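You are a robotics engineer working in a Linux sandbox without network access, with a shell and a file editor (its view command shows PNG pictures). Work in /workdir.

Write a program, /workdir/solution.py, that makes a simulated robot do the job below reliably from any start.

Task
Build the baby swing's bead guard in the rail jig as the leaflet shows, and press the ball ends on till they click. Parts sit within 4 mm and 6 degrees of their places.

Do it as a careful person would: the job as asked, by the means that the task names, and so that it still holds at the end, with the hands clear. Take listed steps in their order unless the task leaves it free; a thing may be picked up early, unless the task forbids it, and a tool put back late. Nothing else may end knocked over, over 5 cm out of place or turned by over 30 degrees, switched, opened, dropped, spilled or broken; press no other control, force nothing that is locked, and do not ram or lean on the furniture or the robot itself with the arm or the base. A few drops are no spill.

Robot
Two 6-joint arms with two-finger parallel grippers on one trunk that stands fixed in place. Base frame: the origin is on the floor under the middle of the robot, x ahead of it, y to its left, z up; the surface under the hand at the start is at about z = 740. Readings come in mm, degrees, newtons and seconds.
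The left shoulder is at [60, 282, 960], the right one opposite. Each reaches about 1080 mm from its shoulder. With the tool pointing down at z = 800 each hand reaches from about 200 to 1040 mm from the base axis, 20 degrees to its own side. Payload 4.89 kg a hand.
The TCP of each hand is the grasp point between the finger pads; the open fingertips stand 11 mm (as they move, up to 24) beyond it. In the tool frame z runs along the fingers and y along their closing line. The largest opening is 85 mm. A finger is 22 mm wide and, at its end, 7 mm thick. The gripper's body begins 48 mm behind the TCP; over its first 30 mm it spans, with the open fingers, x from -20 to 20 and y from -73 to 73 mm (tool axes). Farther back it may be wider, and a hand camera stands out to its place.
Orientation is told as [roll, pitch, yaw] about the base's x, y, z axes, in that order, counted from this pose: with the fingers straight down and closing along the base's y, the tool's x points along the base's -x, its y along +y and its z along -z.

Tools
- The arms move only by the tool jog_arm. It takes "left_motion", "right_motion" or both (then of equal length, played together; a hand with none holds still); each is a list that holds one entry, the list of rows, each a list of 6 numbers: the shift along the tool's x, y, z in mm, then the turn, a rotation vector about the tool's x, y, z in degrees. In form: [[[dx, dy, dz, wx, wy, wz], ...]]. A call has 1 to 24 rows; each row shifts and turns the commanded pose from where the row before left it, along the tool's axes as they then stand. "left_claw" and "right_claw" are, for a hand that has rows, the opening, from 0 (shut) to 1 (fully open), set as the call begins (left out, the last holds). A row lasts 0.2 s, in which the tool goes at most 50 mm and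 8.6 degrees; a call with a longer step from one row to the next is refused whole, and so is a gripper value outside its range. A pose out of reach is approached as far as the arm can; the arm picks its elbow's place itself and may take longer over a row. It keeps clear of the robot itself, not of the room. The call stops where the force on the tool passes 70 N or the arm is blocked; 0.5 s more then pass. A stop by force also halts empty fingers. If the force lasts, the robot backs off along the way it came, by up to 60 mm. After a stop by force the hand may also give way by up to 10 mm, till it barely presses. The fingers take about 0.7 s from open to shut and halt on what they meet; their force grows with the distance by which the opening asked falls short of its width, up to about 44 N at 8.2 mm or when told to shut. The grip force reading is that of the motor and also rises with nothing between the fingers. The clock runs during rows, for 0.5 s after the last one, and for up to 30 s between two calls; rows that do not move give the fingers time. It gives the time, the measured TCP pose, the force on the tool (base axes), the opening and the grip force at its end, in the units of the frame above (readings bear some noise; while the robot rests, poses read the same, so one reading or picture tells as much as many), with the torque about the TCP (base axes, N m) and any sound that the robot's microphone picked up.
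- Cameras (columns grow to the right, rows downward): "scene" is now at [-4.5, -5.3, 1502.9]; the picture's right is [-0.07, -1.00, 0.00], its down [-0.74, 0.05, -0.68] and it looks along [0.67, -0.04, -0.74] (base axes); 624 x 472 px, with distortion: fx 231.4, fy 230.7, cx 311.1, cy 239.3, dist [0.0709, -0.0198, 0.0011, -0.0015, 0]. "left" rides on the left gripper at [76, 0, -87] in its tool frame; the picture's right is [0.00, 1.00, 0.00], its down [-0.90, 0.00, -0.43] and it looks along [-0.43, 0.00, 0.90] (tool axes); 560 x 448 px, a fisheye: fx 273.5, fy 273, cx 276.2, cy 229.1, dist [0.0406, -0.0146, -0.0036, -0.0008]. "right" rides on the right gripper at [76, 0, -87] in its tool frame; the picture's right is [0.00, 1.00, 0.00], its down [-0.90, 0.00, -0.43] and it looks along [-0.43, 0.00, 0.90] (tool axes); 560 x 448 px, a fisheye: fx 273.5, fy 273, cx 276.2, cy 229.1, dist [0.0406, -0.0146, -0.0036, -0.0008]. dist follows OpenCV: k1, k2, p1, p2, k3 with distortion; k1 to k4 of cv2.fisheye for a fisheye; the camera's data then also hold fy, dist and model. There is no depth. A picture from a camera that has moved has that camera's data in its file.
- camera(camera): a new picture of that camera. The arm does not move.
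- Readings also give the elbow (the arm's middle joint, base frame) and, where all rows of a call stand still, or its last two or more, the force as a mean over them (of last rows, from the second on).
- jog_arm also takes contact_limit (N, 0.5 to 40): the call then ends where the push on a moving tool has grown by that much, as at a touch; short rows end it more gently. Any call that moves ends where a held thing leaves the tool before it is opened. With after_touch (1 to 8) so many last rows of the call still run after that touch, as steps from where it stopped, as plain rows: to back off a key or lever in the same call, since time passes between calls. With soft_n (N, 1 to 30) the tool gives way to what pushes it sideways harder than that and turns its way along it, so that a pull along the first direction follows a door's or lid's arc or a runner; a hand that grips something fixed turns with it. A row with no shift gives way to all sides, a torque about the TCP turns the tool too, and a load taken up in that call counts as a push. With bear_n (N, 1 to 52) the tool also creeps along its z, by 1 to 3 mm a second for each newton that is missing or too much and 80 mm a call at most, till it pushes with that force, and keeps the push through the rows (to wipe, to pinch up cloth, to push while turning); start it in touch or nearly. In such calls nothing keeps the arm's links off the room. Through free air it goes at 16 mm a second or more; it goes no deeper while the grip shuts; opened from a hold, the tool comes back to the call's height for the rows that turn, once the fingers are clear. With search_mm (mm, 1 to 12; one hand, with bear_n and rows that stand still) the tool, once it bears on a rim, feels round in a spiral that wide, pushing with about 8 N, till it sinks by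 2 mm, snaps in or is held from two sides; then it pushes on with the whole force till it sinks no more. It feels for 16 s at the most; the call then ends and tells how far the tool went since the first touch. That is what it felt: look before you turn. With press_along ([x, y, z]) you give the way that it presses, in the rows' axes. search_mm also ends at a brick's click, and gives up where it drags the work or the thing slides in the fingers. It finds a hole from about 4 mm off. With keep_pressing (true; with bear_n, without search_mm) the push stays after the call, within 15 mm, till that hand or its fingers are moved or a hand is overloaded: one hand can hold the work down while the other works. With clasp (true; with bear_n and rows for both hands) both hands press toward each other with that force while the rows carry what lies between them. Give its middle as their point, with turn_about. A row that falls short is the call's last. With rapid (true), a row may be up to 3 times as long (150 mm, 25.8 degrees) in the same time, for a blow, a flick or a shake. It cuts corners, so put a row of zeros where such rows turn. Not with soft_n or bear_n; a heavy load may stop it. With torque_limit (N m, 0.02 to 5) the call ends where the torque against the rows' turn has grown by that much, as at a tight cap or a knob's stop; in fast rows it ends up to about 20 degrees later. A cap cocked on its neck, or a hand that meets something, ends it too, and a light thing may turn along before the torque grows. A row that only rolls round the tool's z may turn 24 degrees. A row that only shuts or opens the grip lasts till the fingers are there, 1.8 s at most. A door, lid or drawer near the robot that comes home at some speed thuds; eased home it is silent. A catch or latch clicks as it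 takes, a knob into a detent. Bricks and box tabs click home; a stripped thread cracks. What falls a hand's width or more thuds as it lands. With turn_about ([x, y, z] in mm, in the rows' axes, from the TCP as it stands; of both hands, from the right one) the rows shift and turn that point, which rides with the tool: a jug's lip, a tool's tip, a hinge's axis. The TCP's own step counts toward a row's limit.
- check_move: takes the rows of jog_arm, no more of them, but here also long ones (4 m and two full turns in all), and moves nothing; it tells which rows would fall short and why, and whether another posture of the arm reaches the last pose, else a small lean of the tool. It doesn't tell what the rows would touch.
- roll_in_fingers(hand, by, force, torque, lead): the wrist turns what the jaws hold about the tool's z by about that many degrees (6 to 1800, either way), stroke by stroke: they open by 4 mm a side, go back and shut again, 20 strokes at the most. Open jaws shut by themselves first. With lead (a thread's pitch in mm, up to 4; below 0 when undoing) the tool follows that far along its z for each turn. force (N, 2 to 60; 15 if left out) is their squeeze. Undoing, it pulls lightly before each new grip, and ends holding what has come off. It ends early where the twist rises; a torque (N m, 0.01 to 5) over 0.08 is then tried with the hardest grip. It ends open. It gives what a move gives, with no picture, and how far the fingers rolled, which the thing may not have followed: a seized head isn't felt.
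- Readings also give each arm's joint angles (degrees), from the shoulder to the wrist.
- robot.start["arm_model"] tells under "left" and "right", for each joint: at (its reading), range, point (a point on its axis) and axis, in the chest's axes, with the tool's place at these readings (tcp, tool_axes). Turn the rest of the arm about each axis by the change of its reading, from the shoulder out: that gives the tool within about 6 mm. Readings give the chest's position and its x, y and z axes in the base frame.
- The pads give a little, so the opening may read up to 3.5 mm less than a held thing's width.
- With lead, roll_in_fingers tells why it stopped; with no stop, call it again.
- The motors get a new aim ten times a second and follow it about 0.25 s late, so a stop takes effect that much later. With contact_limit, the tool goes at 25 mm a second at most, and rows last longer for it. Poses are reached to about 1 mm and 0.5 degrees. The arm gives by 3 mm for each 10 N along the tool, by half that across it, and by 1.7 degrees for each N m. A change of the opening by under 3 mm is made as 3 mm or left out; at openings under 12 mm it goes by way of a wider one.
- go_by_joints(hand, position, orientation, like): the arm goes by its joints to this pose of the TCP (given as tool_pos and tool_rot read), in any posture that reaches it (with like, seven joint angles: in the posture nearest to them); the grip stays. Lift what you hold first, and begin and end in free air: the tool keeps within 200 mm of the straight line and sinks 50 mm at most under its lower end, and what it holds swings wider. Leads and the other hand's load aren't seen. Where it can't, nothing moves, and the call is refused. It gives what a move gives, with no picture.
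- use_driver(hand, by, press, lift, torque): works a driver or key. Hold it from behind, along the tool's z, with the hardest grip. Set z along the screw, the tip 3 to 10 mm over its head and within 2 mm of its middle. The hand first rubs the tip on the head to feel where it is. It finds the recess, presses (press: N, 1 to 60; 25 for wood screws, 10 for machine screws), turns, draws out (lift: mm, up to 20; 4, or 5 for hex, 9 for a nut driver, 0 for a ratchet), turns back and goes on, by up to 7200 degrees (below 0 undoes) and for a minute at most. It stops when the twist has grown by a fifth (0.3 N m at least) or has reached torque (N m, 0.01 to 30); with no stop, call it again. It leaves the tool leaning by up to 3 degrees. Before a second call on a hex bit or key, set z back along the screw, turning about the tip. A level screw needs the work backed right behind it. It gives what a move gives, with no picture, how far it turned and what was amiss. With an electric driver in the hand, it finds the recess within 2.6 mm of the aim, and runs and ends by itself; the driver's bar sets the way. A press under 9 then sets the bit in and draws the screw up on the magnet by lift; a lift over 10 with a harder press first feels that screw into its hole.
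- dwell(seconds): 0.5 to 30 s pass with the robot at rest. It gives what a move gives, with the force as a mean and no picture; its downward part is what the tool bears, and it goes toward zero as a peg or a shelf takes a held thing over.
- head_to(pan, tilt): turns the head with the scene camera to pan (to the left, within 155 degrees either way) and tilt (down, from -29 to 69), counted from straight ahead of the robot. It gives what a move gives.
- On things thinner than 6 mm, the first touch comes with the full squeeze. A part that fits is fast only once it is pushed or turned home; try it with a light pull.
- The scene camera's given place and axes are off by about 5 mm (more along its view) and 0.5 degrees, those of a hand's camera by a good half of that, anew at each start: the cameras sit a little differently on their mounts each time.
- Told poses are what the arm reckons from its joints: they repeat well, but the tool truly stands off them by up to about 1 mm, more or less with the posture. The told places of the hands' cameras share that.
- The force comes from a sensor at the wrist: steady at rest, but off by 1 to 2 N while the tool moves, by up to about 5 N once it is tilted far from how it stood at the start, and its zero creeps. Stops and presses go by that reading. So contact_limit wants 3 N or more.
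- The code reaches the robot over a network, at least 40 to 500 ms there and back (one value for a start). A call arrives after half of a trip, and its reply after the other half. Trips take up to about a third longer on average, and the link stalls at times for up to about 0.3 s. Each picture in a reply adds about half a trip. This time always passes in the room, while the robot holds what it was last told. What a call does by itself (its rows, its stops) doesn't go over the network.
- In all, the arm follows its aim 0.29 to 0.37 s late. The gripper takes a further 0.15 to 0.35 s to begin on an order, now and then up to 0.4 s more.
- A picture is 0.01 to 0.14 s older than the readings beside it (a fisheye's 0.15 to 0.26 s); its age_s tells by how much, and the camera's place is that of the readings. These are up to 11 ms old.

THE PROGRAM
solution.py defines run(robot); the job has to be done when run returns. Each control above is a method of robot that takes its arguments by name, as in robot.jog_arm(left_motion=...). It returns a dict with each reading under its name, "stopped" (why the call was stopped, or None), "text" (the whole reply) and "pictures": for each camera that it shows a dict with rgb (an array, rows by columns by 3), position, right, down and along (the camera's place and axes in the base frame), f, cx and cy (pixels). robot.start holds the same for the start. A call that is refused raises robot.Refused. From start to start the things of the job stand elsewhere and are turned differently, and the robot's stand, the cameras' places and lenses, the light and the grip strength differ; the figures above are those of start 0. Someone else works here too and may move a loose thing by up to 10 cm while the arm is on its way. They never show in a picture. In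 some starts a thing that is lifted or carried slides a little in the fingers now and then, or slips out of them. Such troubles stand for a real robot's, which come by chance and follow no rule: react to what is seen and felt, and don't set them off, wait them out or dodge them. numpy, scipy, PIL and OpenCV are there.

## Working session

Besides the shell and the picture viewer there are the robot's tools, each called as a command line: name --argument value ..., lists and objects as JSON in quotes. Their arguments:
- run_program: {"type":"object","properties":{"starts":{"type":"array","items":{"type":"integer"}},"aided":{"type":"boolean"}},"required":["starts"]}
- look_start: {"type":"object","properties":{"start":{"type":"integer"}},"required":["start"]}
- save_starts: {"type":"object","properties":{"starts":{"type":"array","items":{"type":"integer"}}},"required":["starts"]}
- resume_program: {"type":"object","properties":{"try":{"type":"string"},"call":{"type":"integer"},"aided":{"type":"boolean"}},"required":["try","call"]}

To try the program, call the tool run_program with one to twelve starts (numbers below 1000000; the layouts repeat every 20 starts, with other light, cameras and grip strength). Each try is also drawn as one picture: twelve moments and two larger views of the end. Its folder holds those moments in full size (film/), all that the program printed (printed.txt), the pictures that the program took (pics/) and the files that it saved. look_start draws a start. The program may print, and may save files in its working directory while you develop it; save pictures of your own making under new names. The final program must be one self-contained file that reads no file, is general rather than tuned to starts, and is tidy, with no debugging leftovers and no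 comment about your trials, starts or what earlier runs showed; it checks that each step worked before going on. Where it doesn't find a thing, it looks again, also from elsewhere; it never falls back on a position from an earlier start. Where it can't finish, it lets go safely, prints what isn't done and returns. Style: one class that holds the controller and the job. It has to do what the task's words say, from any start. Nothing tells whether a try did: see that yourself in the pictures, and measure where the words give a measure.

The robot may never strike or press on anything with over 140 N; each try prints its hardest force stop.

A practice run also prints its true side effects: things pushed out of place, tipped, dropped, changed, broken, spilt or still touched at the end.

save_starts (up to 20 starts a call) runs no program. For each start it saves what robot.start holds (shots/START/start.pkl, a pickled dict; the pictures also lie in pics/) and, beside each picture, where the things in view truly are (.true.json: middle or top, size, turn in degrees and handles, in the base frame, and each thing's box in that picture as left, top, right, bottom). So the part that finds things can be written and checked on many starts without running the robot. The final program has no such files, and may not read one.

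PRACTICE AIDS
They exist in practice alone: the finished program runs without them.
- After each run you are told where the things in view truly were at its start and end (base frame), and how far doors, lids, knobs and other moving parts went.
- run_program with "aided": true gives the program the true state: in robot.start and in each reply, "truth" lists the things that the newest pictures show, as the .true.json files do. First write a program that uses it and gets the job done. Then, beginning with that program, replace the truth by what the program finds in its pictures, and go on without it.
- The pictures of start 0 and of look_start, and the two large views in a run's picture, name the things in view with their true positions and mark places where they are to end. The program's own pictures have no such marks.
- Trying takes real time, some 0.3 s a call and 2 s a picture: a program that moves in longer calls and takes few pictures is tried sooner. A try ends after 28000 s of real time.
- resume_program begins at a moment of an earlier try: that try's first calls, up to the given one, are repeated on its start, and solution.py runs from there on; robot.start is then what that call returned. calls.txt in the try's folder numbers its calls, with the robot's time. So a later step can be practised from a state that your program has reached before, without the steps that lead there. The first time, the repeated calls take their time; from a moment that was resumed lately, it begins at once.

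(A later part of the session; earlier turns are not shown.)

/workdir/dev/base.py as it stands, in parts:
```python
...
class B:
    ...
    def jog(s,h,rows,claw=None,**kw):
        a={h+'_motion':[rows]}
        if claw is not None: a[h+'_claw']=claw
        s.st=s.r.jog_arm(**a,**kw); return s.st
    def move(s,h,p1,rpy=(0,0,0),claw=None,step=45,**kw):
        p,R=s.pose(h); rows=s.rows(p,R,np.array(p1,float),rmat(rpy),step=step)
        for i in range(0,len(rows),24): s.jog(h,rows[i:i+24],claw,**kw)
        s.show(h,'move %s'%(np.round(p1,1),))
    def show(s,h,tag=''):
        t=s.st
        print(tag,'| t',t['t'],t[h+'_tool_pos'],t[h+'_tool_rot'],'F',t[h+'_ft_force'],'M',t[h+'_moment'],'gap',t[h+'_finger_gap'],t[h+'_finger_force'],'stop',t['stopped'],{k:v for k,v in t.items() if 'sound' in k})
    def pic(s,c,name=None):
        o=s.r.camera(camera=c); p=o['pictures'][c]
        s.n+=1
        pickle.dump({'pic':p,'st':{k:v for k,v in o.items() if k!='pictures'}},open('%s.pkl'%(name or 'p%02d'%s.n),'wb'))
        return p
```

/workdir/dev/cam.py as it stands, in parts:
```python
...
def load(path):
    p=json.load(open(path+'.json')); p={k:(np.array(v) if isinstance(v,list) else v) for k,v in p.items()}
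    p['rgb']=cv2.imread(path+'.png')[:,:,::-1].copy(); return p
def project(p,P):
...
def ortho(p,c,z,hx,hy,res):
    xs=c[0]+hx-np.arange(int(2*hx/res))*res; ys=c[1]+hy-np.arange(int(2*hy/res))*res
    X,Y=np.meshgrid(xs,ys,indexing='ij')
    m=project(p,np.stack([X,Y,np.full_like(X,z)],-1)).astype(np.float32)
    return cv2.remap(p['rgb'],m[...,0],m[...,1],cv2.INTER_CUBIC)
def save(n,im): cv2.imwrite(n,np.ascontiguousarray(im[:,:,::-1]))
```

View /workdir/v.png

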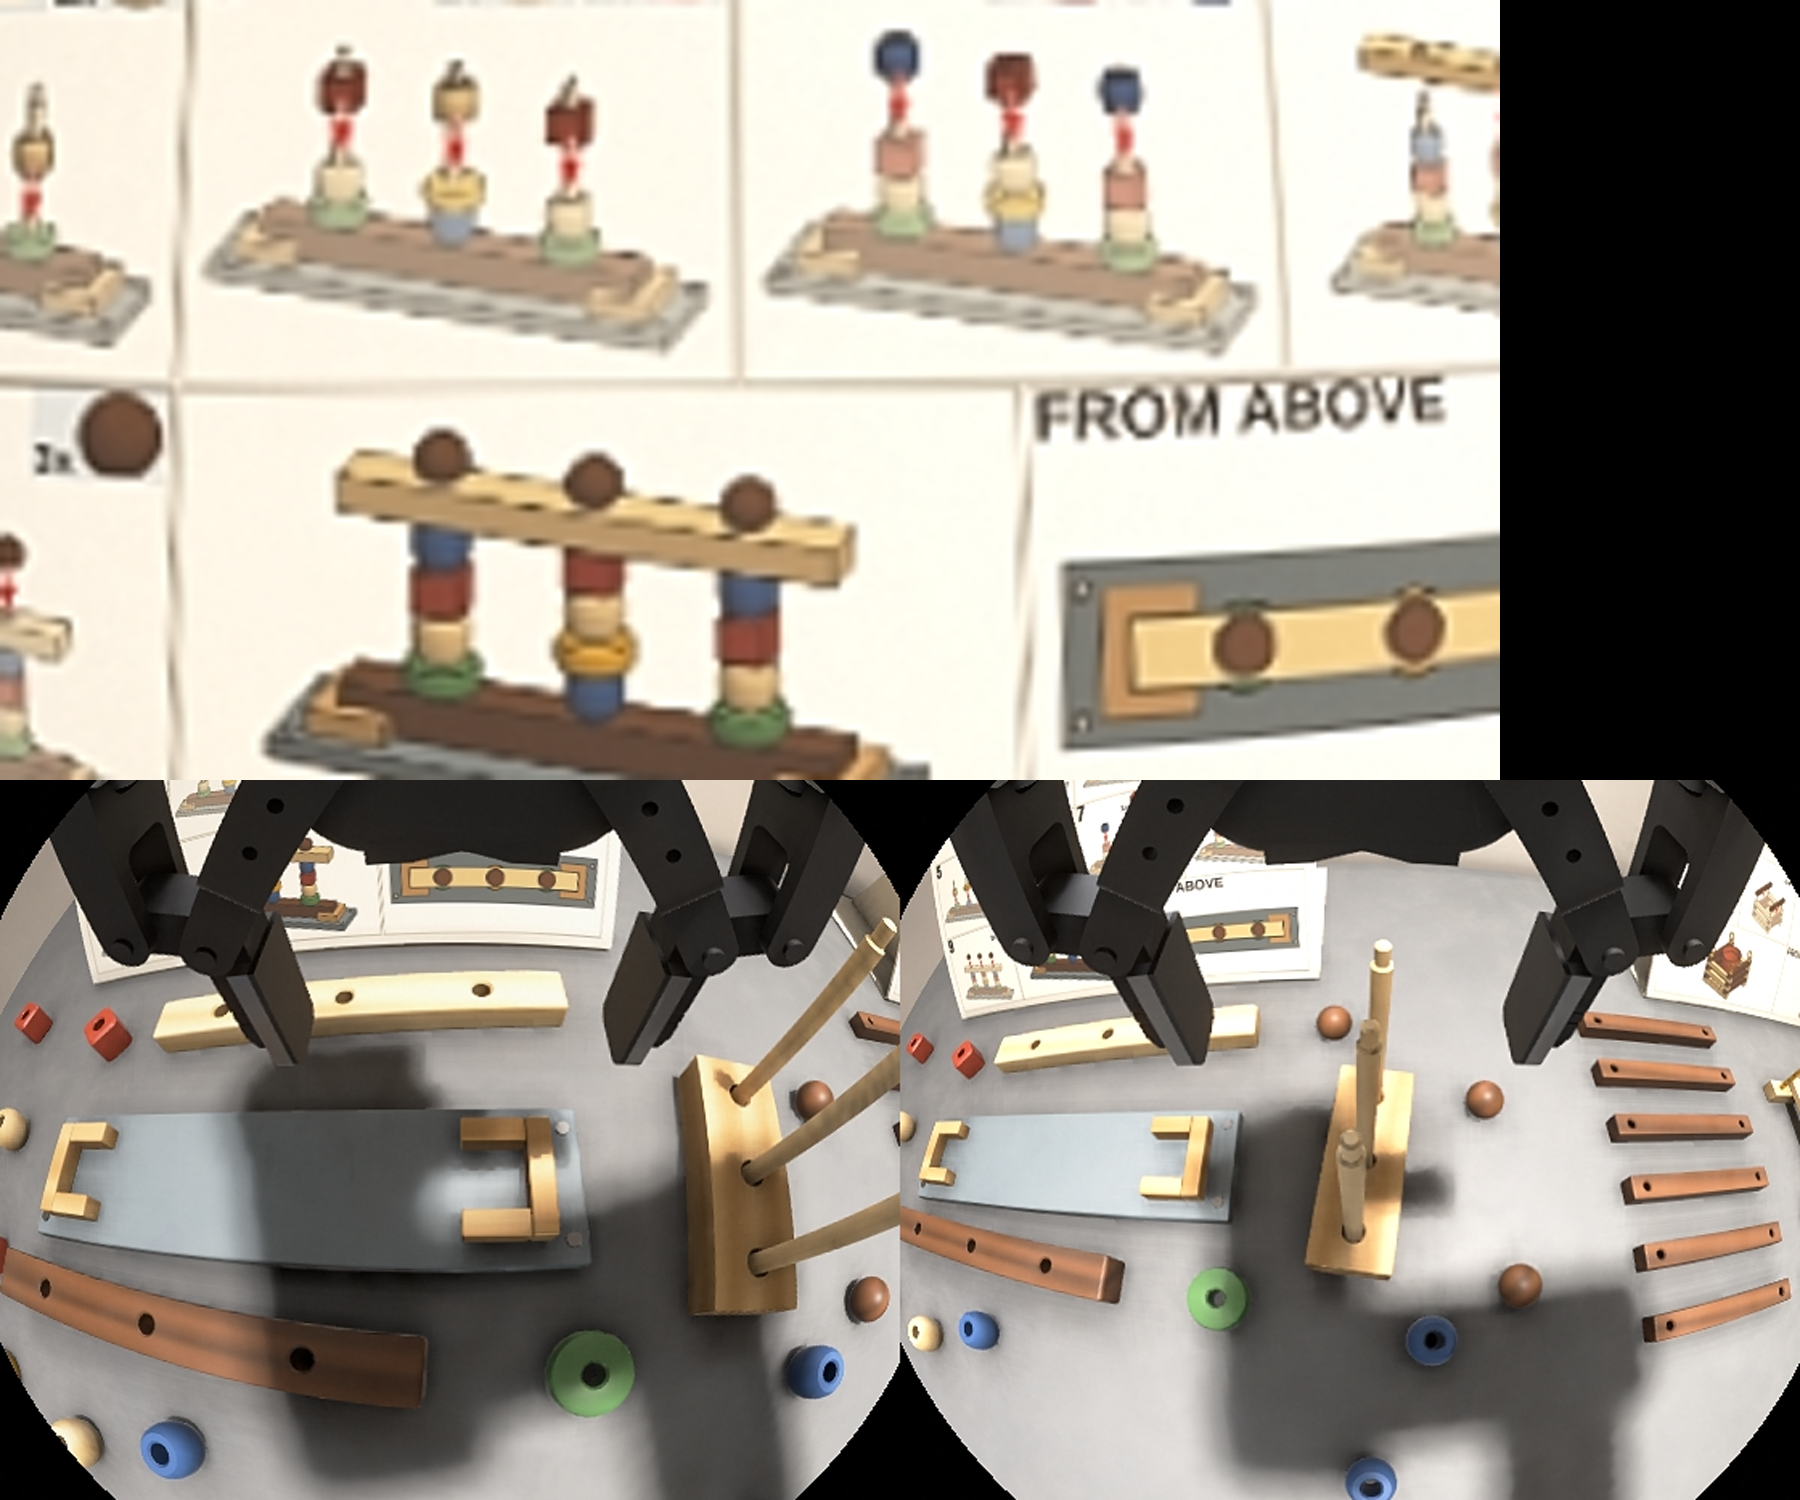

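```bash
cd /workdir; python3 -c "
import sys; sys.path.insert(0,'dev')
from cam import *
p=load('runs/003_start0/pics/017_right')
q=load('runs/003_start0/pics/020_right')
print(p['position'],q['position'])
ims=[]
for pp,z in ((p,758),(q,758)):
    o=ortho(pp,(760,-60),z,130,240,0.3)
    for x in range(640,900,20): cv2.putText(o,str(x),(0,int((890-x)/0.3)),0,.5,(255,0,0),1); cv2.line(o,(0,int((890-x)/0.3)),(20,int((890-x)/0.3)),(255,0,0))
    for y in range(-280,180,20): cv2.putText(o,str(y),(int((180-y)/0.3),30),0,.5,(255,0,0),1); cv2.line(o,(int((180-y)/0.3),0),(int((180-y)/0.3),15),(255,0,0))
    ims.append(o)
save('v.png',np.vstack(ims))
"
```

```text
[ 6.2490e+02 -3.0000e-01  1.0868e+03] [ 684.2 -120.2  946.9]
```

View /workdir/v.png

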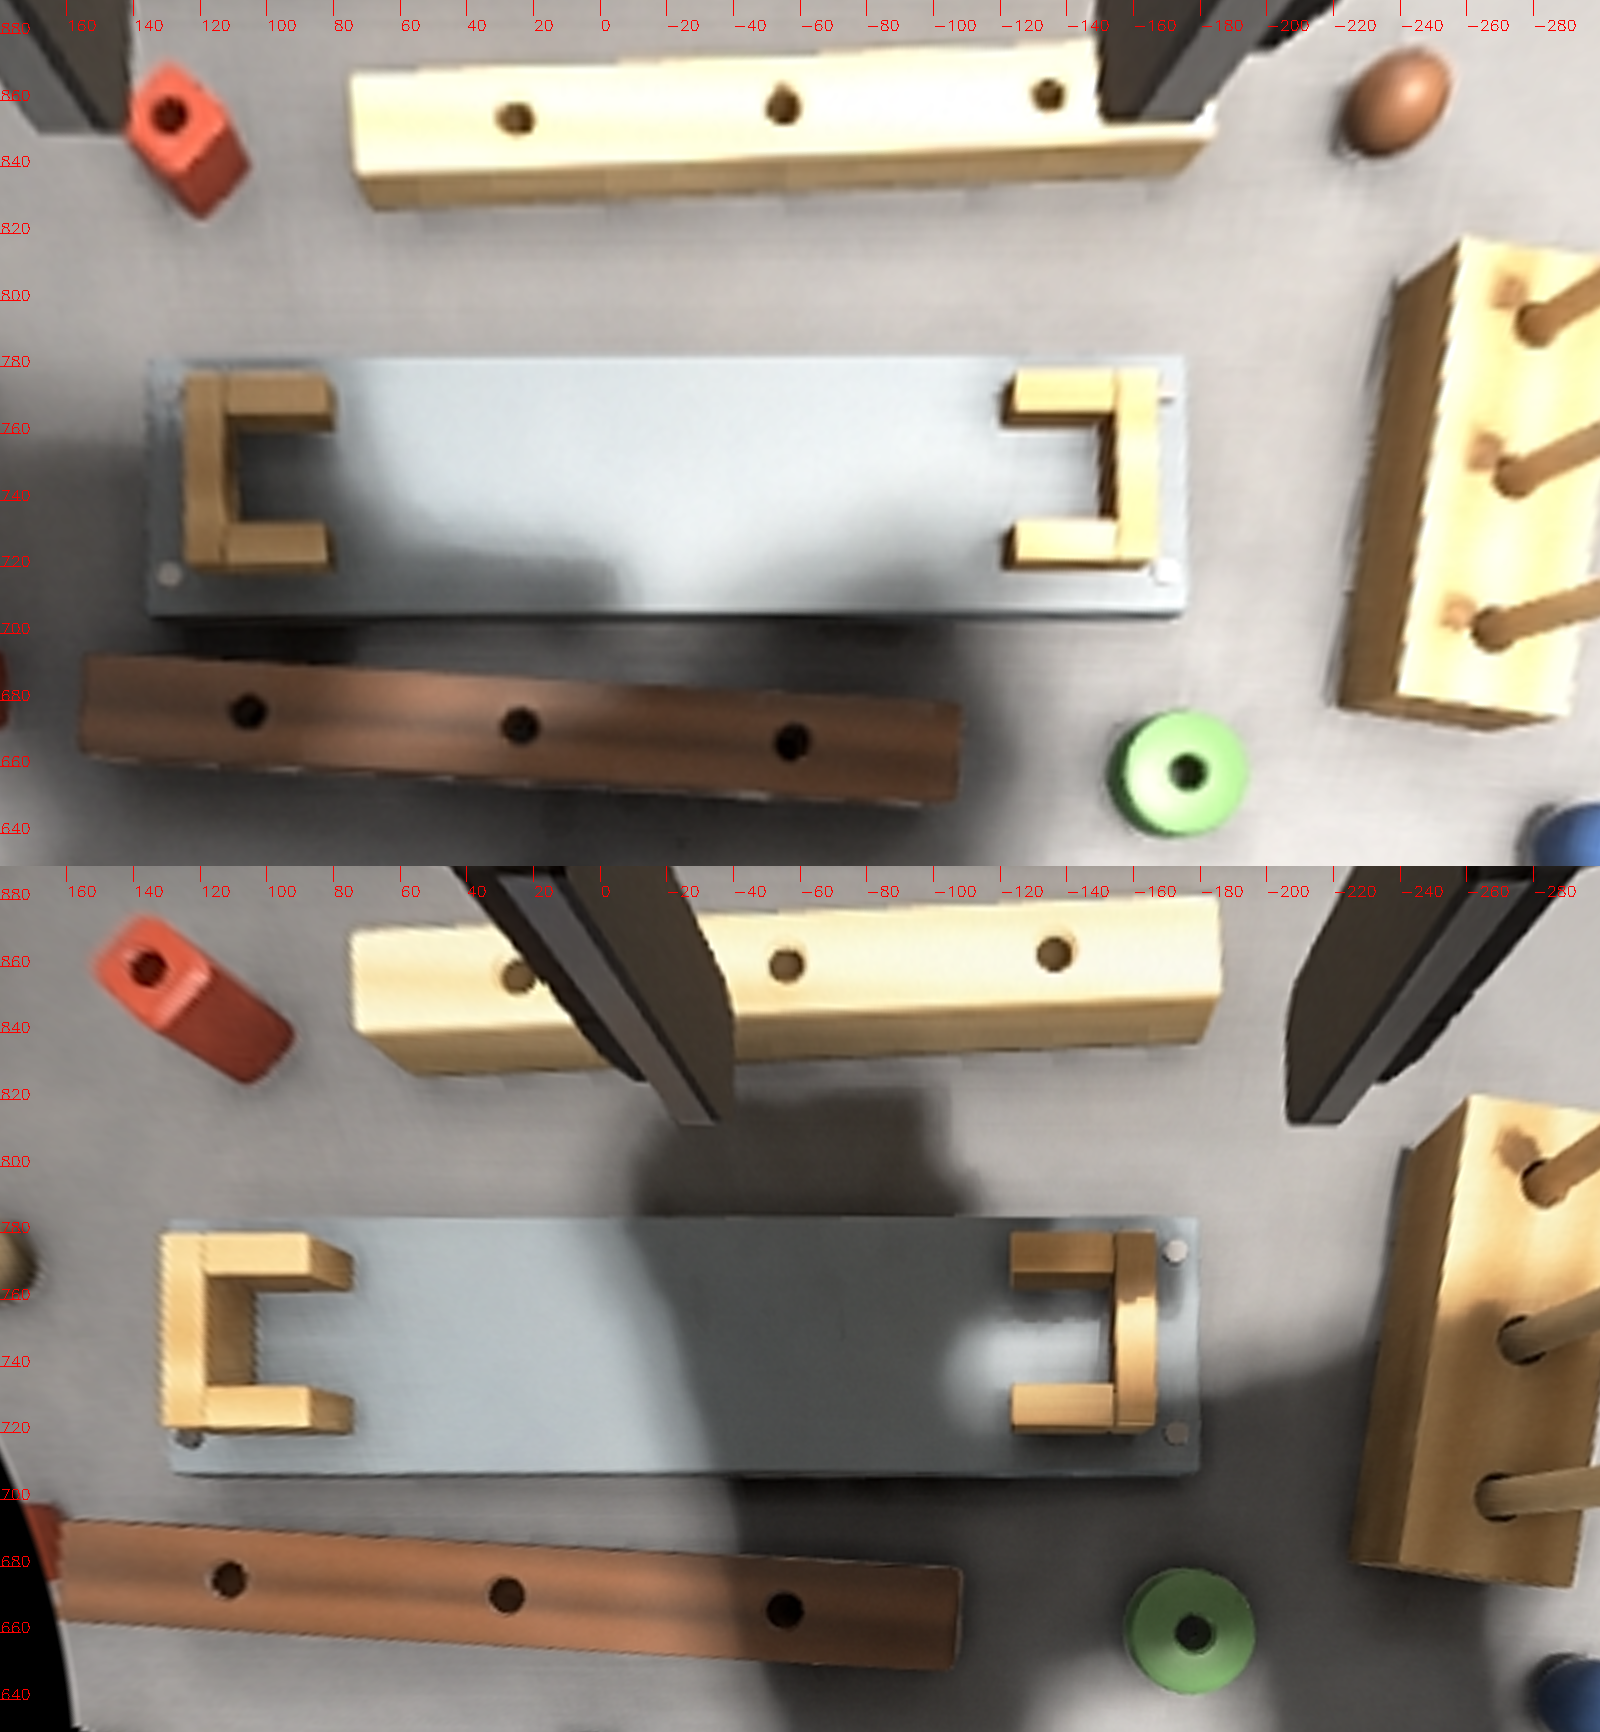

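```bash
cd /workdir; cat dev/base.py > solution.py; cat >> solution.py <<'EOF'
def run(robot):
    b=B(robot)
    T=robot.start['truth']
    pale=[t for t in T if 'pale' in t['name']][0]['centre']
    cx,cy=pale[0]-200,pale[1]
    b.move('left',[550,450,1050]); b.move('right',[550,-450,1050])
    b.pic('scene','scene')
    for h,s in (('right',-1),('left',1)):
        for i,(dx,dy,z,yaw) in enumerate([(100,280,1000,0),(-80,280,1000,0),(-80,0,1000,0),(100,0,1000,0),(0,0,930,0),(0,0,930,-60),(0,0,930,-120),(0,0,930,60),(0,0,930,120),(0,60,850,0),(0,60,850,90),(0,60,850,-90)]):
            b.move(h,[cx+dx,cy+s*dy,z],(0,0,yaw))
            b.jog(h,[[0]*6]*2); b.show(h,'   settle')
            b.pic(h,'%s%02d'%(h,i))
            print('   ',len(b.st['truth']),set(t['name'] for t in b.st['truth']))
        b.move(h,[cx,cy,1000])
        for d in (0.3,0.3,0.3,-0.3,-0.3,1,-1,0.5,0.5,-0.5):
            b.jog(h,[[d,d,d,0,0,0]]); b.show(h,'small %s'%d)
        for k in range(4): b.move(h,[cx,cy,1000])
        b.move(h,[550,s*450,1050])
EOF
```

```text
(no output)
```

run_program --starts '[0]' --aided true

```text
start 0: the program ran to its end; ended at 117 s after 107 calls; force stops 2, the hardest at 75 N; side effects: none; picture: runs/004_start0/film.png
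truly, at the start (base frame, mm): dark bottom rail middle [673.0, 24.0, 753.0], turned -93.0 degrees; green disc bead middle [661.0, -177.0, 748.0], turned 57.0 degrees; blue barrel bead middle [637.0, -304.0, 753.0], turned -110.0 degrees; green disc bead middle [476.0, 209.0, 748.0], turned 24.0 degrees; plain barrel bead middle [753.0, 257.0, 753.0], turned 1.0 degrees; yellow disc bead middle [607.0, 173.0, 748.0], turned 5.0 degrees; plain barrel bead middle [593.0, 86.0, 753.0], turned 28.0 degrees; red cube bead middle [854.0, 127.0, 753.0], turned 47.0 degrees; plain barrel bead middle [780.0, 208.0, 753.0], turned 65.0 degrees; red cube bead middle [883.0, 245.0, 753.0], turned 68.0 degrees; blue barrel bead middle [612.0, 15.0, 753.0], turned -100.0 degrees; red cube bead middle [689.0, 200.0, 753.0], turned 93.0 degrees; blue barrel bead middle [552.0, -268.0, 753.0], turned 64.0 degrees; pale top rail middle [861.0, -54.0, 750.0], turned -88.0 degrees; guard spindle middle [700.0, -259.0, 821.0], turned -99.0 degrees; guard spindle middle [745.0, -266.0, 821.0], turned -99.0 degrees
truly, at the end (base frame, mm): dark bottom rail middle [673.0, 24.0, 753.0], turned -93.0 degrees; green disc bead middle [661.0, -177.0, 748.0], turned 57.0 degrees; blue barrel bead middle [637.0, -304.0, 753.0], turned -110.0 degrees; green disc bead middle [476.0, 209.0, 748.0], turned 24.0 degrees; plain barrel bead middle [753.0, 257.0, 753.0], turned 1.0 degrees; yellow disc bead middle [607.0, 173.0, 748.0], turned 5.0 degrees; plain barrel bead middle [593.0, 86.0, 753.0], turned 28.0 degrees; red cube bead middle [854.0, 127.0, 753.0], turned 47.0 degrees; plain barrel bead middle [780.0, 208.0, 753.0], turned 65.0 degrees; red cube bead middle [883.0, 245.0, 753.0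], turned 68.0 degrees; blue barrel bead middle [612.0, 15.0, 753.0], turned -100.0 degrees; red cube bead middle [689.0, 200.0, 753.0], turned 93.0 degrees; blue barrel bead middle [552.0, -268.0, 753.0], turned 64.0 degrees; pale top rail middle [861.0, -54.0, 750.0], turned -88.0 degrees; guard spindle middle [700.0, -259.0, 821.0], turned -99.0 degrees; guard spindle middle [745.0, -266.0, 821.0], turned -99.0 degrees
.] | t 97.9 [661.0, 6.4, 849.5] [0.1, -0.2, -90.0] F [0.3, -0.7, 0.9] M [0.1, 0.04, -0.01] gap 85.1 0.1 stop None {}
   settle | t 99.0 [661.0, 6.4, 849.5] [0.1, -0.2, -89.8] F [0.4, -0.9, 0.9] M [0.13, 0.06, 0.0] gap 85.1 0.0 stop None {}
    16 {'yellow disc bead', 'plain barrel bead', 'guard spindle', 'pale top rail', 'blue barrel bead', 'red cube bead', 'dark bottom rail', 'green disc bead'}
move [ 661.  -54. 1000.] | t 100.7 [661.2, -8.7, 886.4] [0.1, -0.2, -68.2] F [0.6, -0.2, -0.1] M [0.05, 0.08, -0.01] gap 85.1 0.1 stop None {}
small 0.3 | t 101.6 [661.2, -7.4, 886.1] [0.1, -0.3, -68.2] F [0.5, -0.4, 0.4] M [0.08, 0.07, 0.0] gap 85.1 0.2 stop None {}
small 0.3 | t 102.5 [661.2, -7.4, 886.1] [0.1, -0.2, -68.2] F [0.7, -0.4, 0.3] M [0.08, 0.1, -0.01] gap 85.1 0.1 stop None {}
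small 0.3 | t 103.4 [661.4, -7.6, 885.1] [0.1, -0.2, -68.2] F [0.8, -0.4, 0.1] M [0.08, 0.11, 0.0] gap 85.1 0.1 stop None {}
small -0.3 | t 104.3 [661.4, -7.6, 885.2] [0.1, -0.3, -68.2] F [0.8, -0.4, 0.0] M [0.08, 0.11, -0.01] gap 85.1 0.1 stop None {}
small -0.3 | t 105.2 [661.3, -7.5, 886.3] [0.1, -0.3, -68.2] F [0.6, -0.5, 0.1] M [0.08, 0.08, 0.0] gap 85.1 0.0 stop None {}
small 1 | t 106.1 [661.3, -6.7, 885.4] [0.1, -0.3, -68.2] F [0.8, -0.7, 0.6] M [0.11, 0.12, 0.01] gap 85.1 0.1 stop None {}
small -1 | t 107.0 [661.2, -7.8, 886.6] [0.1, -0.2, -68.2] F [0.5, -0.5, 0.5] M [0.1, 0.08, 0.0] gap 85.1 0.0 stop None {}
small 0.5 | t 107.9 [661.4, -6.8, 885.3] [0.1, -0.2, -68.2] F [0.7, -0.2, 0.5] M [0.06, 0.1, 0.0] gap 85.1 0.1 stop None {}
small 0.5 | t 108.8 [661.4, -6.6, 885.4] [0.1, -0.3, -68.2] F [0.5, -0.5, 0.6] M [0.1, 0.09, -0.01] gap 85.1 0.1 stop None {}
small -0.5 | t 109.7 [661.4, -6.7, 885.4] [0.1, -0.2, -68.2] F [0.6, -0.6, 0.6] M [0.11, 0.1, 0.0] gap 85.1 0.1 stop None {}
move [ 661.  -54. 1000.] | t 110.6 [661.3, -8.1, 887.8] [0.1, -0.3, -66.7] F [0.5, -0.4, 0.8] M [0.08, 0.09, -0.02] gap 85.1 0.0 stop None {}
move [ 661.  -54. 1000.] | t 111.5 [661.3, -8.1, 887.8] [0.1, -0.3, -66.7] F [0.5, -0.2, 0.6] M [0.05, 0.09, -0.02] gap 85.1 0.2 stop None {}
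move [ 661.  -54. 1000.] | t 112.4 [661.3, -8.1, 887.8] [0.1, -0.3, -66.7] F [0.2, -0.4, 0.6] M [0.07, 0.04, -0.02] gap 85.1 0.1 stop None {}
move [ 661.  -54. 1000.] | t 113.3 [661.3, -8.1, 887.8] [0.1, -0.3, -66.7] F [0.3, -0.2, 0.8] M [0.04, 0.06, -0.02] gap 85.1 0.0 stop None {}
move [ 550  450 1050] | t 117.3 [549.8, 447.9, 1052.2] [0.1, 0.3, 0.2] F [1.0, -0.3, 0.3] M [0.05, 0.14, -0.01] gap 85.1 0.1 stop None {}
```

```bash
cd /workdir; grep -v "^    1" runs/004_start0/printed.txt | cut -c1-175 | sed 's/ M \[[^]]*\]//; s/gap 85.1 0..//; s/{}//' | head -66
```

```text
move [ 550  450 1050] | t 1.9 [550.0, 450.3, 1050.2] [-0.1, -0.3, 0.0] F [0.7, -0.3, 0.4]  stop None 
move [ 550 -450 1050] | t 3.8 [549.9, -450.7, 1050.4] [0.2, -0.1, 0.0] F [-0.2, 0.3, 0.3]  stop None 
move [ 761. -334. 1000.] | t 6.7 [760.9, -334.9, 999.5] [-0.3, 0.1, 0.0] F [-0.5, 0.4, 0.3]  stop None 
   settle | t 8.7 [761.0, -333.9, 998.3] [-0.3, 0.1, 0.0] F [-0.4, 0.6, 0.8]  stop None 
move [ 581. -334. 1000.] | t 10.5 [580.9, -334.4, 999.6] [0.2, -0.1, 0.0] F [-0.3, -0.2, 0.2]  stop None 
   settle | t 11.6 [580.7, -333.8, 1000.5] [0.0, 0.1, 0.0] F [-0.2, 0.8, 0.1]  stop None 
move [ 581.  -54. 1000.] | t 13.9 [581.0, -53.3, 1000.7] [-0.2, 0.1, 0.0] F [0.3, -0.1, -0.1]  stop None 
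   settle | t 15.0 [581.1, -53.9, 1000.7] [0.0, 0.1, 0.0] F [0.0, -0.3, 0.0]  stop None 
move [ 761.  -54. 1000.] | t 16.7 [761.5, -54.1, 999.7] [0.0, 0.3, 0.1] F [-0.8, 0.5, -0.1]  stop None 
   settle | t 17.8 [761.2, -54.2, 999.6] [0.0, 0.1, 0.0] F [-0.7, 0.1, 0.2]  stop None 
move [661. -54. 930.] | t 19.3 [661.0, -53.8, 930.4] [0.0, -0.4, 0.0] F [-0.2, -0.2, -0.1]  stop None 
   settle | t 20.4 [660.9, -53.8, 930.5] [0.0, -0.2, 0.0] F [-0.3, 0.3, 0.0]  stop None 
move [661. -54. 930.] | t 22.8 [661.0, -53.9, 929.5] [0.2, -0.1, -60.1] F [-0.2, -0.2, 0.4]  stop None 
   settle | t 23.9 [660.8, -53.8, 929.4] [0.3, 0.0, -59.9] F [0.0, -0.2, 0.2]  stop None 
move [661. -54. 930.] | t 26.4 [661.0, -53.6, 930.1] [-0.2, 0.0, -120.3] F [0.1, 0.2, 0.6]  stop None 
   settle | t 27.5 [661.0, -53.5, 930.0] [-0.1, 0.0, -120.2] F [0.0, 0.2, 0.5]  stop None 
move [661. -54. 930.] | t 29.4 [661.8, -54.7, 930.0] [-0.2, 0.0, -155.1] F [-0.8, 0.2, 0.2]  stop None 
   settle | t 30.5 [661.8, -54.8, 929.9] [-0.2, 0.0, -155.0] F [-1.1, 0.3, 0.2]  stop None 
move [661. -54. 930.] | t 31.6 [661.9, -55.8, 929.8] [-0.2, 0.0, -155.0] F [-0.6, 0.1, 0.3]  stop None 
   settle | t 32.7 [661.9, -55.7, 929.8] [-0.2, 0.0, -155.0] F [-0.6, 0.5, 0.2]  stop None 
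move [ 661. -114.  850.] | t 37.6 [660.4, -113.5, 850.0] [0.1, 0.3, -0.1] F [0.1, 0.1, 0.4]  stop None 
   settle | t 38.7 [660.4, -113.4, 850.0] [0.1, 0.3, -0.3] F [-0.2, 0.1, 0.2]  stop None 
move [ 661. -114.  850.] | t 42.1 [661.3, -114.0, 850.2] [0.0, 0.1, 90.4] F [-0.2, 0.1, 0.6]  stop None 
   settle | t 43.2 [661.3, -114.1, 850.2] [0.0, 0.1, 90.2] F [-0.1, 0.1, 0.7]  stop None 
move [ 661. -114.  850.] | t 46.9 [661.3, -112.9, 850.1] [0.1, 0.0, -169.0] F [0.0, 0.4, 0.3]  stop None 
   settle | t 48.0 [661.3, -112.9, 850.1] [0.1, 0.0, -169.1] F [-0.3, 0.2, 0.2]  stop None 
move [ 661.  -54. 1000.] | t 49.0 [660.2, -111.8, 850.2] [0.1, 0.0, -169.0] F [-0.1, -0.2, 0.6]  stop None 
small 0.3 | t 50.0 [661.3, -111.9, 850.0] [0.1, 0.0, -169.1] F [-0.4, 0.2, 0.1]  stop None 
small 0.3 | t 50.9 [661.3, -111.9, 850.1] [0.1, 0.0, -169.1] F [-0.1, 0.0, 0.3]  stop None 
small 0.3 | t 51.8 [661.3, -111.9, 849.1] [0.1, 0.0, -169.1] F [-0.4, -0.3, 0.0]  stop None 
small -0.3 | t 52.7 [661.3, -111.9, 849.2] [0.1, 0.0, -169.1] F [0.1, -0.2, 0.1]  stop None 
small -0.3 | t 53.6 [661.3, -112.1, 850.3] [0.1, 0.0, -169.1] F [-0.9, -0.2, 0.6]  stop None 
small 1 | t 54.5 [662.3, -112.0, 849.2] [0.1, 0.0, -169.1] F [0.0, 0.3, 0.2]  stop None 
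small -1 | t 55.4 [661.4, -112.0, 850.4] [0.1, 0.0, -169.1] F [0.1, 0.6, -0.1]  stop None 
small 0.5 | t 56.3 [661.2, -111.8, 849.2] [0.1, 0.0, -169.1] F [0.0, 0.2, 0.3]  stop None 
small 0.5 | t 57.2 [662.5, -112.1, 849.2] [0.1, 0.0, -169.1] F [0.0, 0.2, 0.0]  stop None 
small -0.5 | t 58.1 [661.4, -111.7, 849.3] [0.1, 0.0, -169.1] F [-0.1, 0.3, 0.2]  stop None 
move [ 661.  -54. 1000.] | t 59.0 [661.3, -110.7, 850.1] [0.7, 0.4, -168.5] F [-0.1, -0.1, 0.2]  stop None 
move [ 661.  -54. 1000.] | t 59.9 [661.3, -109.7, 850.0] [0.7, 0.4, -168.5] F [0.1, 0.2, 0.1]  stop None 
move [ 661.  -54. 1000.] | t 60.8 [660.3, -108.8, 851.3] [0.7, 0.4, -168.5] F [-0.1, -0.4, -0.4]  stop None 
move [ 661.  -54. 1000.] | t 61.7 [660.4, -108.9, 851.2] [0.7, 0.4, -168.5] F [0.0, -0.4, -0.4]  stop None 
move [ 550 -450 1050] | t 62.6 [660.4, -108.9, 851.3] [0.7, 0.4, -168.5] F [0.1, -0.4, -0.3]  stop None 
move [ 761.  226. 1000.] | t 64.9 [761.1, 225.5, 998.8] [0.1, 0.0, 0.0] F [0.3, -0.1, 0.8]  stop None 
   settle | t 66.0 [761.0, 226.0, 999.2] [0.0, -0.1, 0.0] F [0.0, -0.1, 0.5]  stop None 
move [ 581.  226. 1000.] | t 68.7 [580.9, 226.2, 1001.0] [0.0, 0.2, 0.0] F [0.2, -0.4, 0.8]  stop None 
   settle | t 69.8 [581.0, 226.2, 1001.0] [-0.1, 0.2, 0.0] F [0.2, -0.5, 1.0]  stop None 
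move [ 581.  -54. 1000.] | t 72.9 [580.7, -12.4, 999.2] [-0.1, 0.2, 0.0] F [0.5, -0.5, 0.6]  stop None 
   settle | t 74.0 [580.6, -12.4, 999.2] [-0.1, 0.2, 0.0] F [0.5, -0.7, 0.6]  stop None 
move [ 761.  -54. 1000.] | t 75.1 [583.9, -12.4, 999.3] [-0.1, 0.2, 0.0] F [0.5, -0.2, 0.5]  stop None 
   settle | t 76.2 [583.8, -12.5, 999.3] [-0.1, 0.2, 0.0] F [0.5, -0.1, 0.9]  stop None 
move [661. -54. 930.] | t 77.3 [583.8, -12.4, 999.3] [-0.1, 0.2, 0.0] F [0.5, 0.0, 0.9]  stop None 
   settle | t 78.5 [583.8, -12.5, 999.3] [-0.1, 0.2, 0.0] F [0.2, 0.0, 0.8]  stop None 
move [661. -54. 930.] | t 79.5 [584.6, -13.5, 999.2] [-0.1, 0.2, -0.5] F [0.5, -0.2, 0.6]  stop None 
   settle | t 80.6 [584.6, -13.4, 999.3] [-0.1, 0.2, -0.5] F [0.4, -0.4, 0.4]  stop None 
move [661. -54. 930.] | t 81.7 [584.6, -13.4, 999.2] [-0.1, 0.2, -0.5] F [0.4, -0.3, 0.6]  stop None 
   settle | t 82.8 [584.6, -13.4, 999.2] [-0.1, 0.2, -0.5] F [0.5, -0.4, 0.6]  stop None 
move [661. -54. 930.] | t 83.8 [584.6, -13.4, 999.2] [-0.1, 0.2, -0.5] F [0.6, -0.3, 0.6]  stop None 
   settle | t 85.1 [584.6, -13.4, 999.2] [-0.1, 0.2, -0.5] F [0.5, -0.4, 0.6]  stop None 
move [661. -54. 930.] | t 86.1 [584.6, -13.4, 999.2] [-0.1, 0.2, -0.5] F [0.4, -0.3, 0.8]  stop None 
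   settle | t 87.2 [584.6, -13.4, 999.2] [-0.1, 0.2, -0.5] F [0.5, -0.2, 0.7]  stop None 
move [661.   6. 850.] | t 88.9 [639.2, -5.2, 889.1] [-2.4, -0.5, -3.0] F [-1.6, -0.6, 0.5] gap 85.6 0.5 stop stopped in row 4 (right hand): the force on
   settle | t 90.0 [638.1, -5.4, 890.6] [-1.9, -0.5, -2.7] F [-1.1, -1.3, 0.6]  stop None 
move [661.   6. 850.] | t 92.5 [637.2, -12.4, 879.1] [-5.3, -2.3, 43.5] F [0.7, -1.0, 0.1]  stop stopped in row 9 (right hand): the force on t
   settle | t 93.6 [635.9, -12.2, 879.4] [-4.6, -1.5, 44.4] F [-2.6, -1.8, 1.2]  stop None 
move [661.   6. 850.] | t 97.9 [661.0, 6.4, 849.5] [0.1, -0.2, -90.0] F [0.3, -0.7, 0.9]  stop None 
   settle | t 99.0 [661.0, 6.4, 849.5] [0.1, -0.2, -89.8] F [0.4, -0.9, 0.9]  stop None 
```

```bash
cd /workdir; cat > dev/base.py <<'EOF'
import numpy as np, cv2, pickle
from scipy.spatial.transform import Rotation as Rot
R0=np.diag([-1.,1,-1])
def rmat(rpy): return Rot.from_euler('xyz',rpy,degrees=True).as_matrix()@R0
class B:
    def __init__(s,robot):
        s.r=robot; s.st=robot.start; s.n=0; s.cmd={}
        for h in ('left','right'): s.sync(h)
    def sync(s,h): s.cmd[h]=(np.array(s.st[h+'_tool_pos'],float),np.array(s.st[h+'_tool_rot'],float))
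    def pos(s,h): return np.array(s.st[h+'_tool_pos'],float)
    def jog(s,h,rows,claw=None,**kw):
        a={h+'_motion':[rows]}
        if claw is not None: a[h+'_claw']=claw
        s.st=s.r.jog_arm(**a,**kw); return s.st
    def move(s,h,p1,rpy=None,claw=None,step=45,still=0,quiet=False,**kw):
        p,e=s.cmd[h]; p1=np.array(p1,float); e1=e if rpy is None else np.array(rpy,float)
        n=max(1,int(np.ceil(np.linalg.norm(p1-p)/step)),int(np.ceil(np.linalg.norm(e1-e)/8)))
        rows=[]
        for i in range(n):
            Ra,Rb=rmat(e+(e1-e)*i/n),rmat(e+(e1-e)*(i+1)/n)
            rows.append([*map(float,Ra.T@(p1-p)/n),*map(float,Rot.from_matrix(Ra.T@Rb).as_rotvec(degrees=True))])
        rows+=[[0.]*6]*still
        s.cmd[h]=(p1,e1)
        for i in range(0,len(rows),24):
            s.jog(h,rows[i:i+24],claw,**kw)
            if s.st['stopped']: s.sync(h); break
        if not quiet: s.show(h,'move %s'%(np.round(p1,1),))
        if not kw and np.linalg.norm(s.pos(h)-p1)>8: raise RuntimeError('not there '+s.st['text'])
    def grip(s,h,claw,n=1,**kw):
        s.jog(h,[[0.]*6]*n,claw,**kw); s.show(h,'grip %.2f'%claw)
    def show(s,h,tag=''):
        t=s.st
        extra=[l for l in t['text'].split('\n') if not l.startswith(('t:','left_','right_','chest','head','left joints','right joints'))]
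        print(tag,'| t',t['t'],t[h+'_tool_pos'],t[h+'_tool_rot'],'F',t[h+'_ft_force'],'gap',t[h+'_finger_gap'],t[h+'_finger_force'],extra or '')
    def pic(s,c,name=None):
        o=s.r.camera(camera=c); p=o['pictures'][c]
        s.n+=1
        pickle.dump({'pic':p,'st':s.st,'truth':o.get('truth')},open('%s.pkl'%(name or 'p%02d'%s.n),'wb'))
        return p
EOF
cat dev/base.py > solution.py; cat >> solution.py <<'EOF'
def run(robot):
    b=B(robot)
    T=robot.start['truth']
    pale=[t for t in T if 'pale' in t['name']][0]['centre']
    cx,cy=pale[0]-200,pale[1]
    b.move('left',[550,450,1050],(0,0,0)); b.move('right',[550,-450,1050],(0,0,0))
    b.pic('scene','scene')
    for h,s in (('right',-1),('left',1)):
        for i,(dx,dy,z,yaw) in enumerate([(100,280,1000,0),(-80,280,1000,0),(-80,0,1000,0),(100,0,1000,0),(0,0,930,0),(0,0,930,-60),(0,0,930,-120),(0,0,930,60),(0,0,930,120),(0,0,850,90),(0,0,850,0),(0,0,850,-90)]):
            b.move(h,[cx+dx,cy+s*dy,z],(0,0,yaw),still=2,quiet=True)
            b.pic(h,'%s%02d'%(h,i))
        b.move(h,[cx,cy,1000],(0,0,0))
        if h=='right':
            p=np.array([cx,cy,1000.])
            for ax in range(3):
                out=[]
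                for d in [0.2]*12+[-0.2]*12:
                    p[ax]+=d; b.move(h,p,quiet=True); out.append(b.pos(h)-[cx,cy,1000])
                print('axis',ax); print(np.round(np.array(out).T,1).tolist())
            out=[]
            for k in range(20):
                p[2]-=3; b.move(h,p,quiet=True); out.append(b.pos(h)-p)
            print('descend'); print(np.round(np.array(out).T,1).tolist())
            out=[]
            for k in range(10):
                b.move(h,p,still=4,quiet=True); out.append(b.pos(h)-p)
            print('rest'); print(np.round(np.array(out).T,1).tolist())
        b.move(h,[550,s*450,1050])
EOF
```

```text
(no output)
```

run_program --starts '[0]' --aided true

```text
start 0: the program ran to its end; ended at 189 s after 159 calls; force stops 0; side effects: none; picture: runs/005_start0/film.png
truly, at the start (base frame, mm): dark bottom rail middle [673.0, 24.0, 753.0], turned -93.0 degrees; green disc bead middle [661.0, -177.0, 748.0], turned 57.0 degrees; blue barrel bead middle [637.0, -304.0, 753.0], turned -110.0 degrees; green disc bead middle [476.0, 209.0, 748.0], turned 24.0 degrees; plain barrel bead middle [753.0, 257.0, 753.0], turned 1.0 degrees; yellow disc bead middle [607.0, 173.0, 748.0], turned 5.0 degrees; plain barrel bead middle [593.0, 86.0, 753.0], turned 28.0 degrees; red cube bead middle [854.0, 127.0, 753.0], turned 47.0 degrees; plain barrel bead middle [780.0, 208.0, 753.0], turned 65.0 degrees; red cube bead middle [883.0, 245.0, 753.0], turned 68.0 degrees; blue barrel bead middle [612.0, 15.0, 753.0], turned -100.0 degrees; red cube bead middle [689.0, 200.0, 753.0], turned 93.0 degrees; blue barrel bead middle [552.0, -268.0, 753.0], turned 64.0 degrees; pale top rail middle [861.0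, -54.0, 750.0], turned -88.0 degrees; guard spindle middle [700.0, -259.0, 821.0], turned -99.0 degrees; guard spindle middle [745.0, -266.0, 821.0], turned -99.0 degrees
truly, at the end (base frame, mm): dark bottom rail middle [673.0, 24.0, 753.0], turned -93.0 degrees; green disc bead middle [661.0, -177.0, 748.0], turned 57.0 degrees; blue barrel bead middle [637.0, -304.0, 753.0], turned -110.0 degrees; green disc bead middle [476.0, 209.0, 748.0], turned 24.0 degrees; plain barrel bead middle [753.0, 257.0, 753.0], turned 1.0 degrees; yellow disc bead middle [607.0, 173.0, 748.0], turned 5.0 degrees; plain barrel bead middle [593.0, 86.0, 753.0], turned 28.0 degrees; red cube bead middle [854.0, 127.0, 753.0], turned 47.0 degrees; plain barrel bead middle [780.0, 208.0, 753.0], turned 65.0 degrees; red cube bead middle [883.0, 245.0, 753.0], turned 68.0 degrees; blue barrel bead middle [612.0, 15.0, 753.0], turned -100.0 degrees; red cube bead middle [689.0, 200.0, 753.0], turned 93.0 degrees; blue barrel bead middle [552.0, -268.0, 753.0], turned 64.0 degrees; pale top rail middle [861.0, -54.0, 750.0], turned -88.0 degrees; guard spindle middle [700.0, -259.0, 821.0], turned -99.0 degrees; guard spindle middle [745.0, -266.0, 821.0], turned -99.0 degrees
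move [ 550.  450. 1050.] | t 1.9 [550.0, 450.3, 1050.2] [-0.1, -0.3, 0.0] F [0.7, -0.3, 0.4] gap 85.1 0.0 
move [ 550. -450. 1050.] | t 3.8 [549.5, -449.6, 1050.2] [0.2, -0.1, 0.0] F [-0.2, 0.3, -0.2] gap 85.1 0.1 
move [ 661.  -54. 1000.] | t 42.9 [660.7, -54.1, 1000.6] [0.0, -0.3, 0.1] F [-0.2, 0.4, 0.0] gap 85.1 0.0 
axis 0
[[0.0, 0.0, 1.0, 1.0, 1.0, 1.0, 1.0, 2.0, 2.1, 2.1, 2.1, 2.1, 2.1, 2.1, 2.1, 2.1, 2.1, 1.0, 1.0, 1.0, 1.0, 1.0, 0.0, 0.0], [-0.3, -0.3, -0.3, -0.3, -0.3, -0.3, -0.3, -0.4, -0.4, -0.4, -0.4, -0.4, -0.4, -0.4, -0.4, -0.4, -0.4, -0.2, -0.2, -0.2, -0.2, -0.2, -0.4, -0.4], [0.0, 0.0, -0.2, -0.2, -0.2, -0.2, -0.2, 0.1, 0.1, 0.1, 0.1, 0.1, 0.1, 0.1, 0.1, 0.1, 0.1, 0.0, 0.0, 0.0, 0.0, 0.0, 0.3, 0.2]]
axis 1
[[0.0, -0.1, -0.1, -0.1, -0.1, -0.1, 0.1, 0.1, 0.1, 0.1, 0.1, 0.0, 0.1, 0.1, 0.1, 0.1, 0.1, 0.0, -0.1, -0.1, -0.1, -0.1, 0.0, 0.0], [-0.4, 0.6, 0.7, 0.7, 0.7, 0.7, 1.9, 2.0, 2.0, 2.0, 2.0, 2.7, 1.7, 1.7, 1.7, 1.7, 1.7, 0.6, 0.5, 0.5, 0.5, 0.5, -0.3, -0.4], [0.3, 0.2, 0.2, 0.2, 0.2, 0.2, 0.2, 0.2, 0.2, 0.2, 0.2, 0.1, 0.1, 0.1, 0.1, 0.1, 0.1, 0.1, 0.1, 0.1, 0.1, 0.1, -0.1, -0.1]]
axis 2
[[0.0, 0.0, -0.1, 0.0, 0.0, 0.0, 0.0, -0.3, -0.2, -0.2, -0.2, -0.2, -0.2, -0.2, -0.2, -0.2, -0.2, 0.0, -0.1, -0.1, 0.0, 0.0, 0.0, -0.1], [-0.4, -0.4, -0.2, -0.1, -0.1, -0.1, -0.1, -0.2, -0.1, -0.2, -0.1, -0.1, -0.1, -0.1, -0.1, -0.1, -0.1, -0.1, -0.1, -0.1, -0.1, -0.1, 0.0, 0.0], [-0.1, -0.1, 1.1, 1.1, 1.1, 1.1, 1.1, 2.1, 2.1, 2.1, 2.1, 2.1, 2.1, 2.1, 2.1, 2.1, 2.1, 1.1, 1.1, 1.1, 1.1, 1.1, 0.0, 0.0]]
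descend
[[0.0, 0.0, -0.2, -0.2, -0.1, 0.0, -0.2, 0.0, 0.1, -0.1, -0.1, -0.3, -0.1, 0.0, 0.0, 0.0, -0.1, 0.0, 0.0, -0.1], [0.1, -0.1, -0.2, -0.2, -0.1, -0.1, -0.2, 0.0, 0.0, 0.1, -0.1, -0.1, 0.0, 0.0, 0.0, -0.1, 0.1, 0.1, 0.1, 0.2], [-0.1, -0.4, 0.5, -0.2, 0.1, 0.1, 0.2, 0.1, -0.2, -0.2, -0.2, 0.6, 0.0, 0.0, 0.0, -0.1, -0.1, -0.1, -0.1, -0.1]]
rest
[[-0.1, -0.1, -0.1, -0.1, -0.1, -0.1, -0.1, -0.1, -0.1, -0.1], [0.2, 0.2, 0.2, 0.2, 0.2, 0.2, 0.2, 0.2, 0.2, 0.2], [-0.1, -0.1, -0.1, -0.1, -0.1, -0.1, -0.1, -0.1, -0.1, -0.1]]
move [ 550. -450. 1050.] | t 145.8 [550.7, -450.3, 1050.2] [0.2, -0.1, -0.1] F [-0.1, -0.2, 0.1] gap 85.1 0.1 
move [ 661.  -54. 1000.] | t 185.0 [661.3, -53.7, 1000.2] [-0.1, -0.2, 0.2] F [0.1, -0.3, 0.5] gap 85.1 0.0 
move [ 550.  450. 1050.] | t 188.9 [550.6, 448.8, 1050.9] [0.2, 0.1, 0.0] F [0.3, -0.3, 0.4] gap 85.1 0.0
```

```bash
cd /workdir; python3 -c "
import sys; sys.path.insert(0,'dev')
from cam import *
def pk(n): return pickle.load(open('runs/005_start0/%s.pkl'%n,'rb'))['pic']
def crop(p,P,half,n=300):
    P=np.array(P,float); a=P-p['position']; d=np.linalg.norm(a); a/=d
    r=np.cross(a,[0,0,1.]); r/=np.linalg.norm(r); dn=np.cross(a,r)
    u,v=np.meshgrid(np.linspace(-half,half,n),np.linspace(-half,half,n))
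    m=project(p,P+u[...,None]*r+v[...,None]*dn).astype(np.float32)
    return cv2.remap(p['rgb'],m[...,0],m[...,1],cv2.INTER_CUBIC)
rows=[]
for P in [(661,-177,748),(612,15,753),(673,24,760),(593,86,753),(861,-54,755)]:
    rows.append(np.hstack([crop(pk(n),P,25) for n in ('right04','right09','right10','right11','left09','left10')]))
save('v.png',np.vstack(rows))
"
```

```text
(no output)
```

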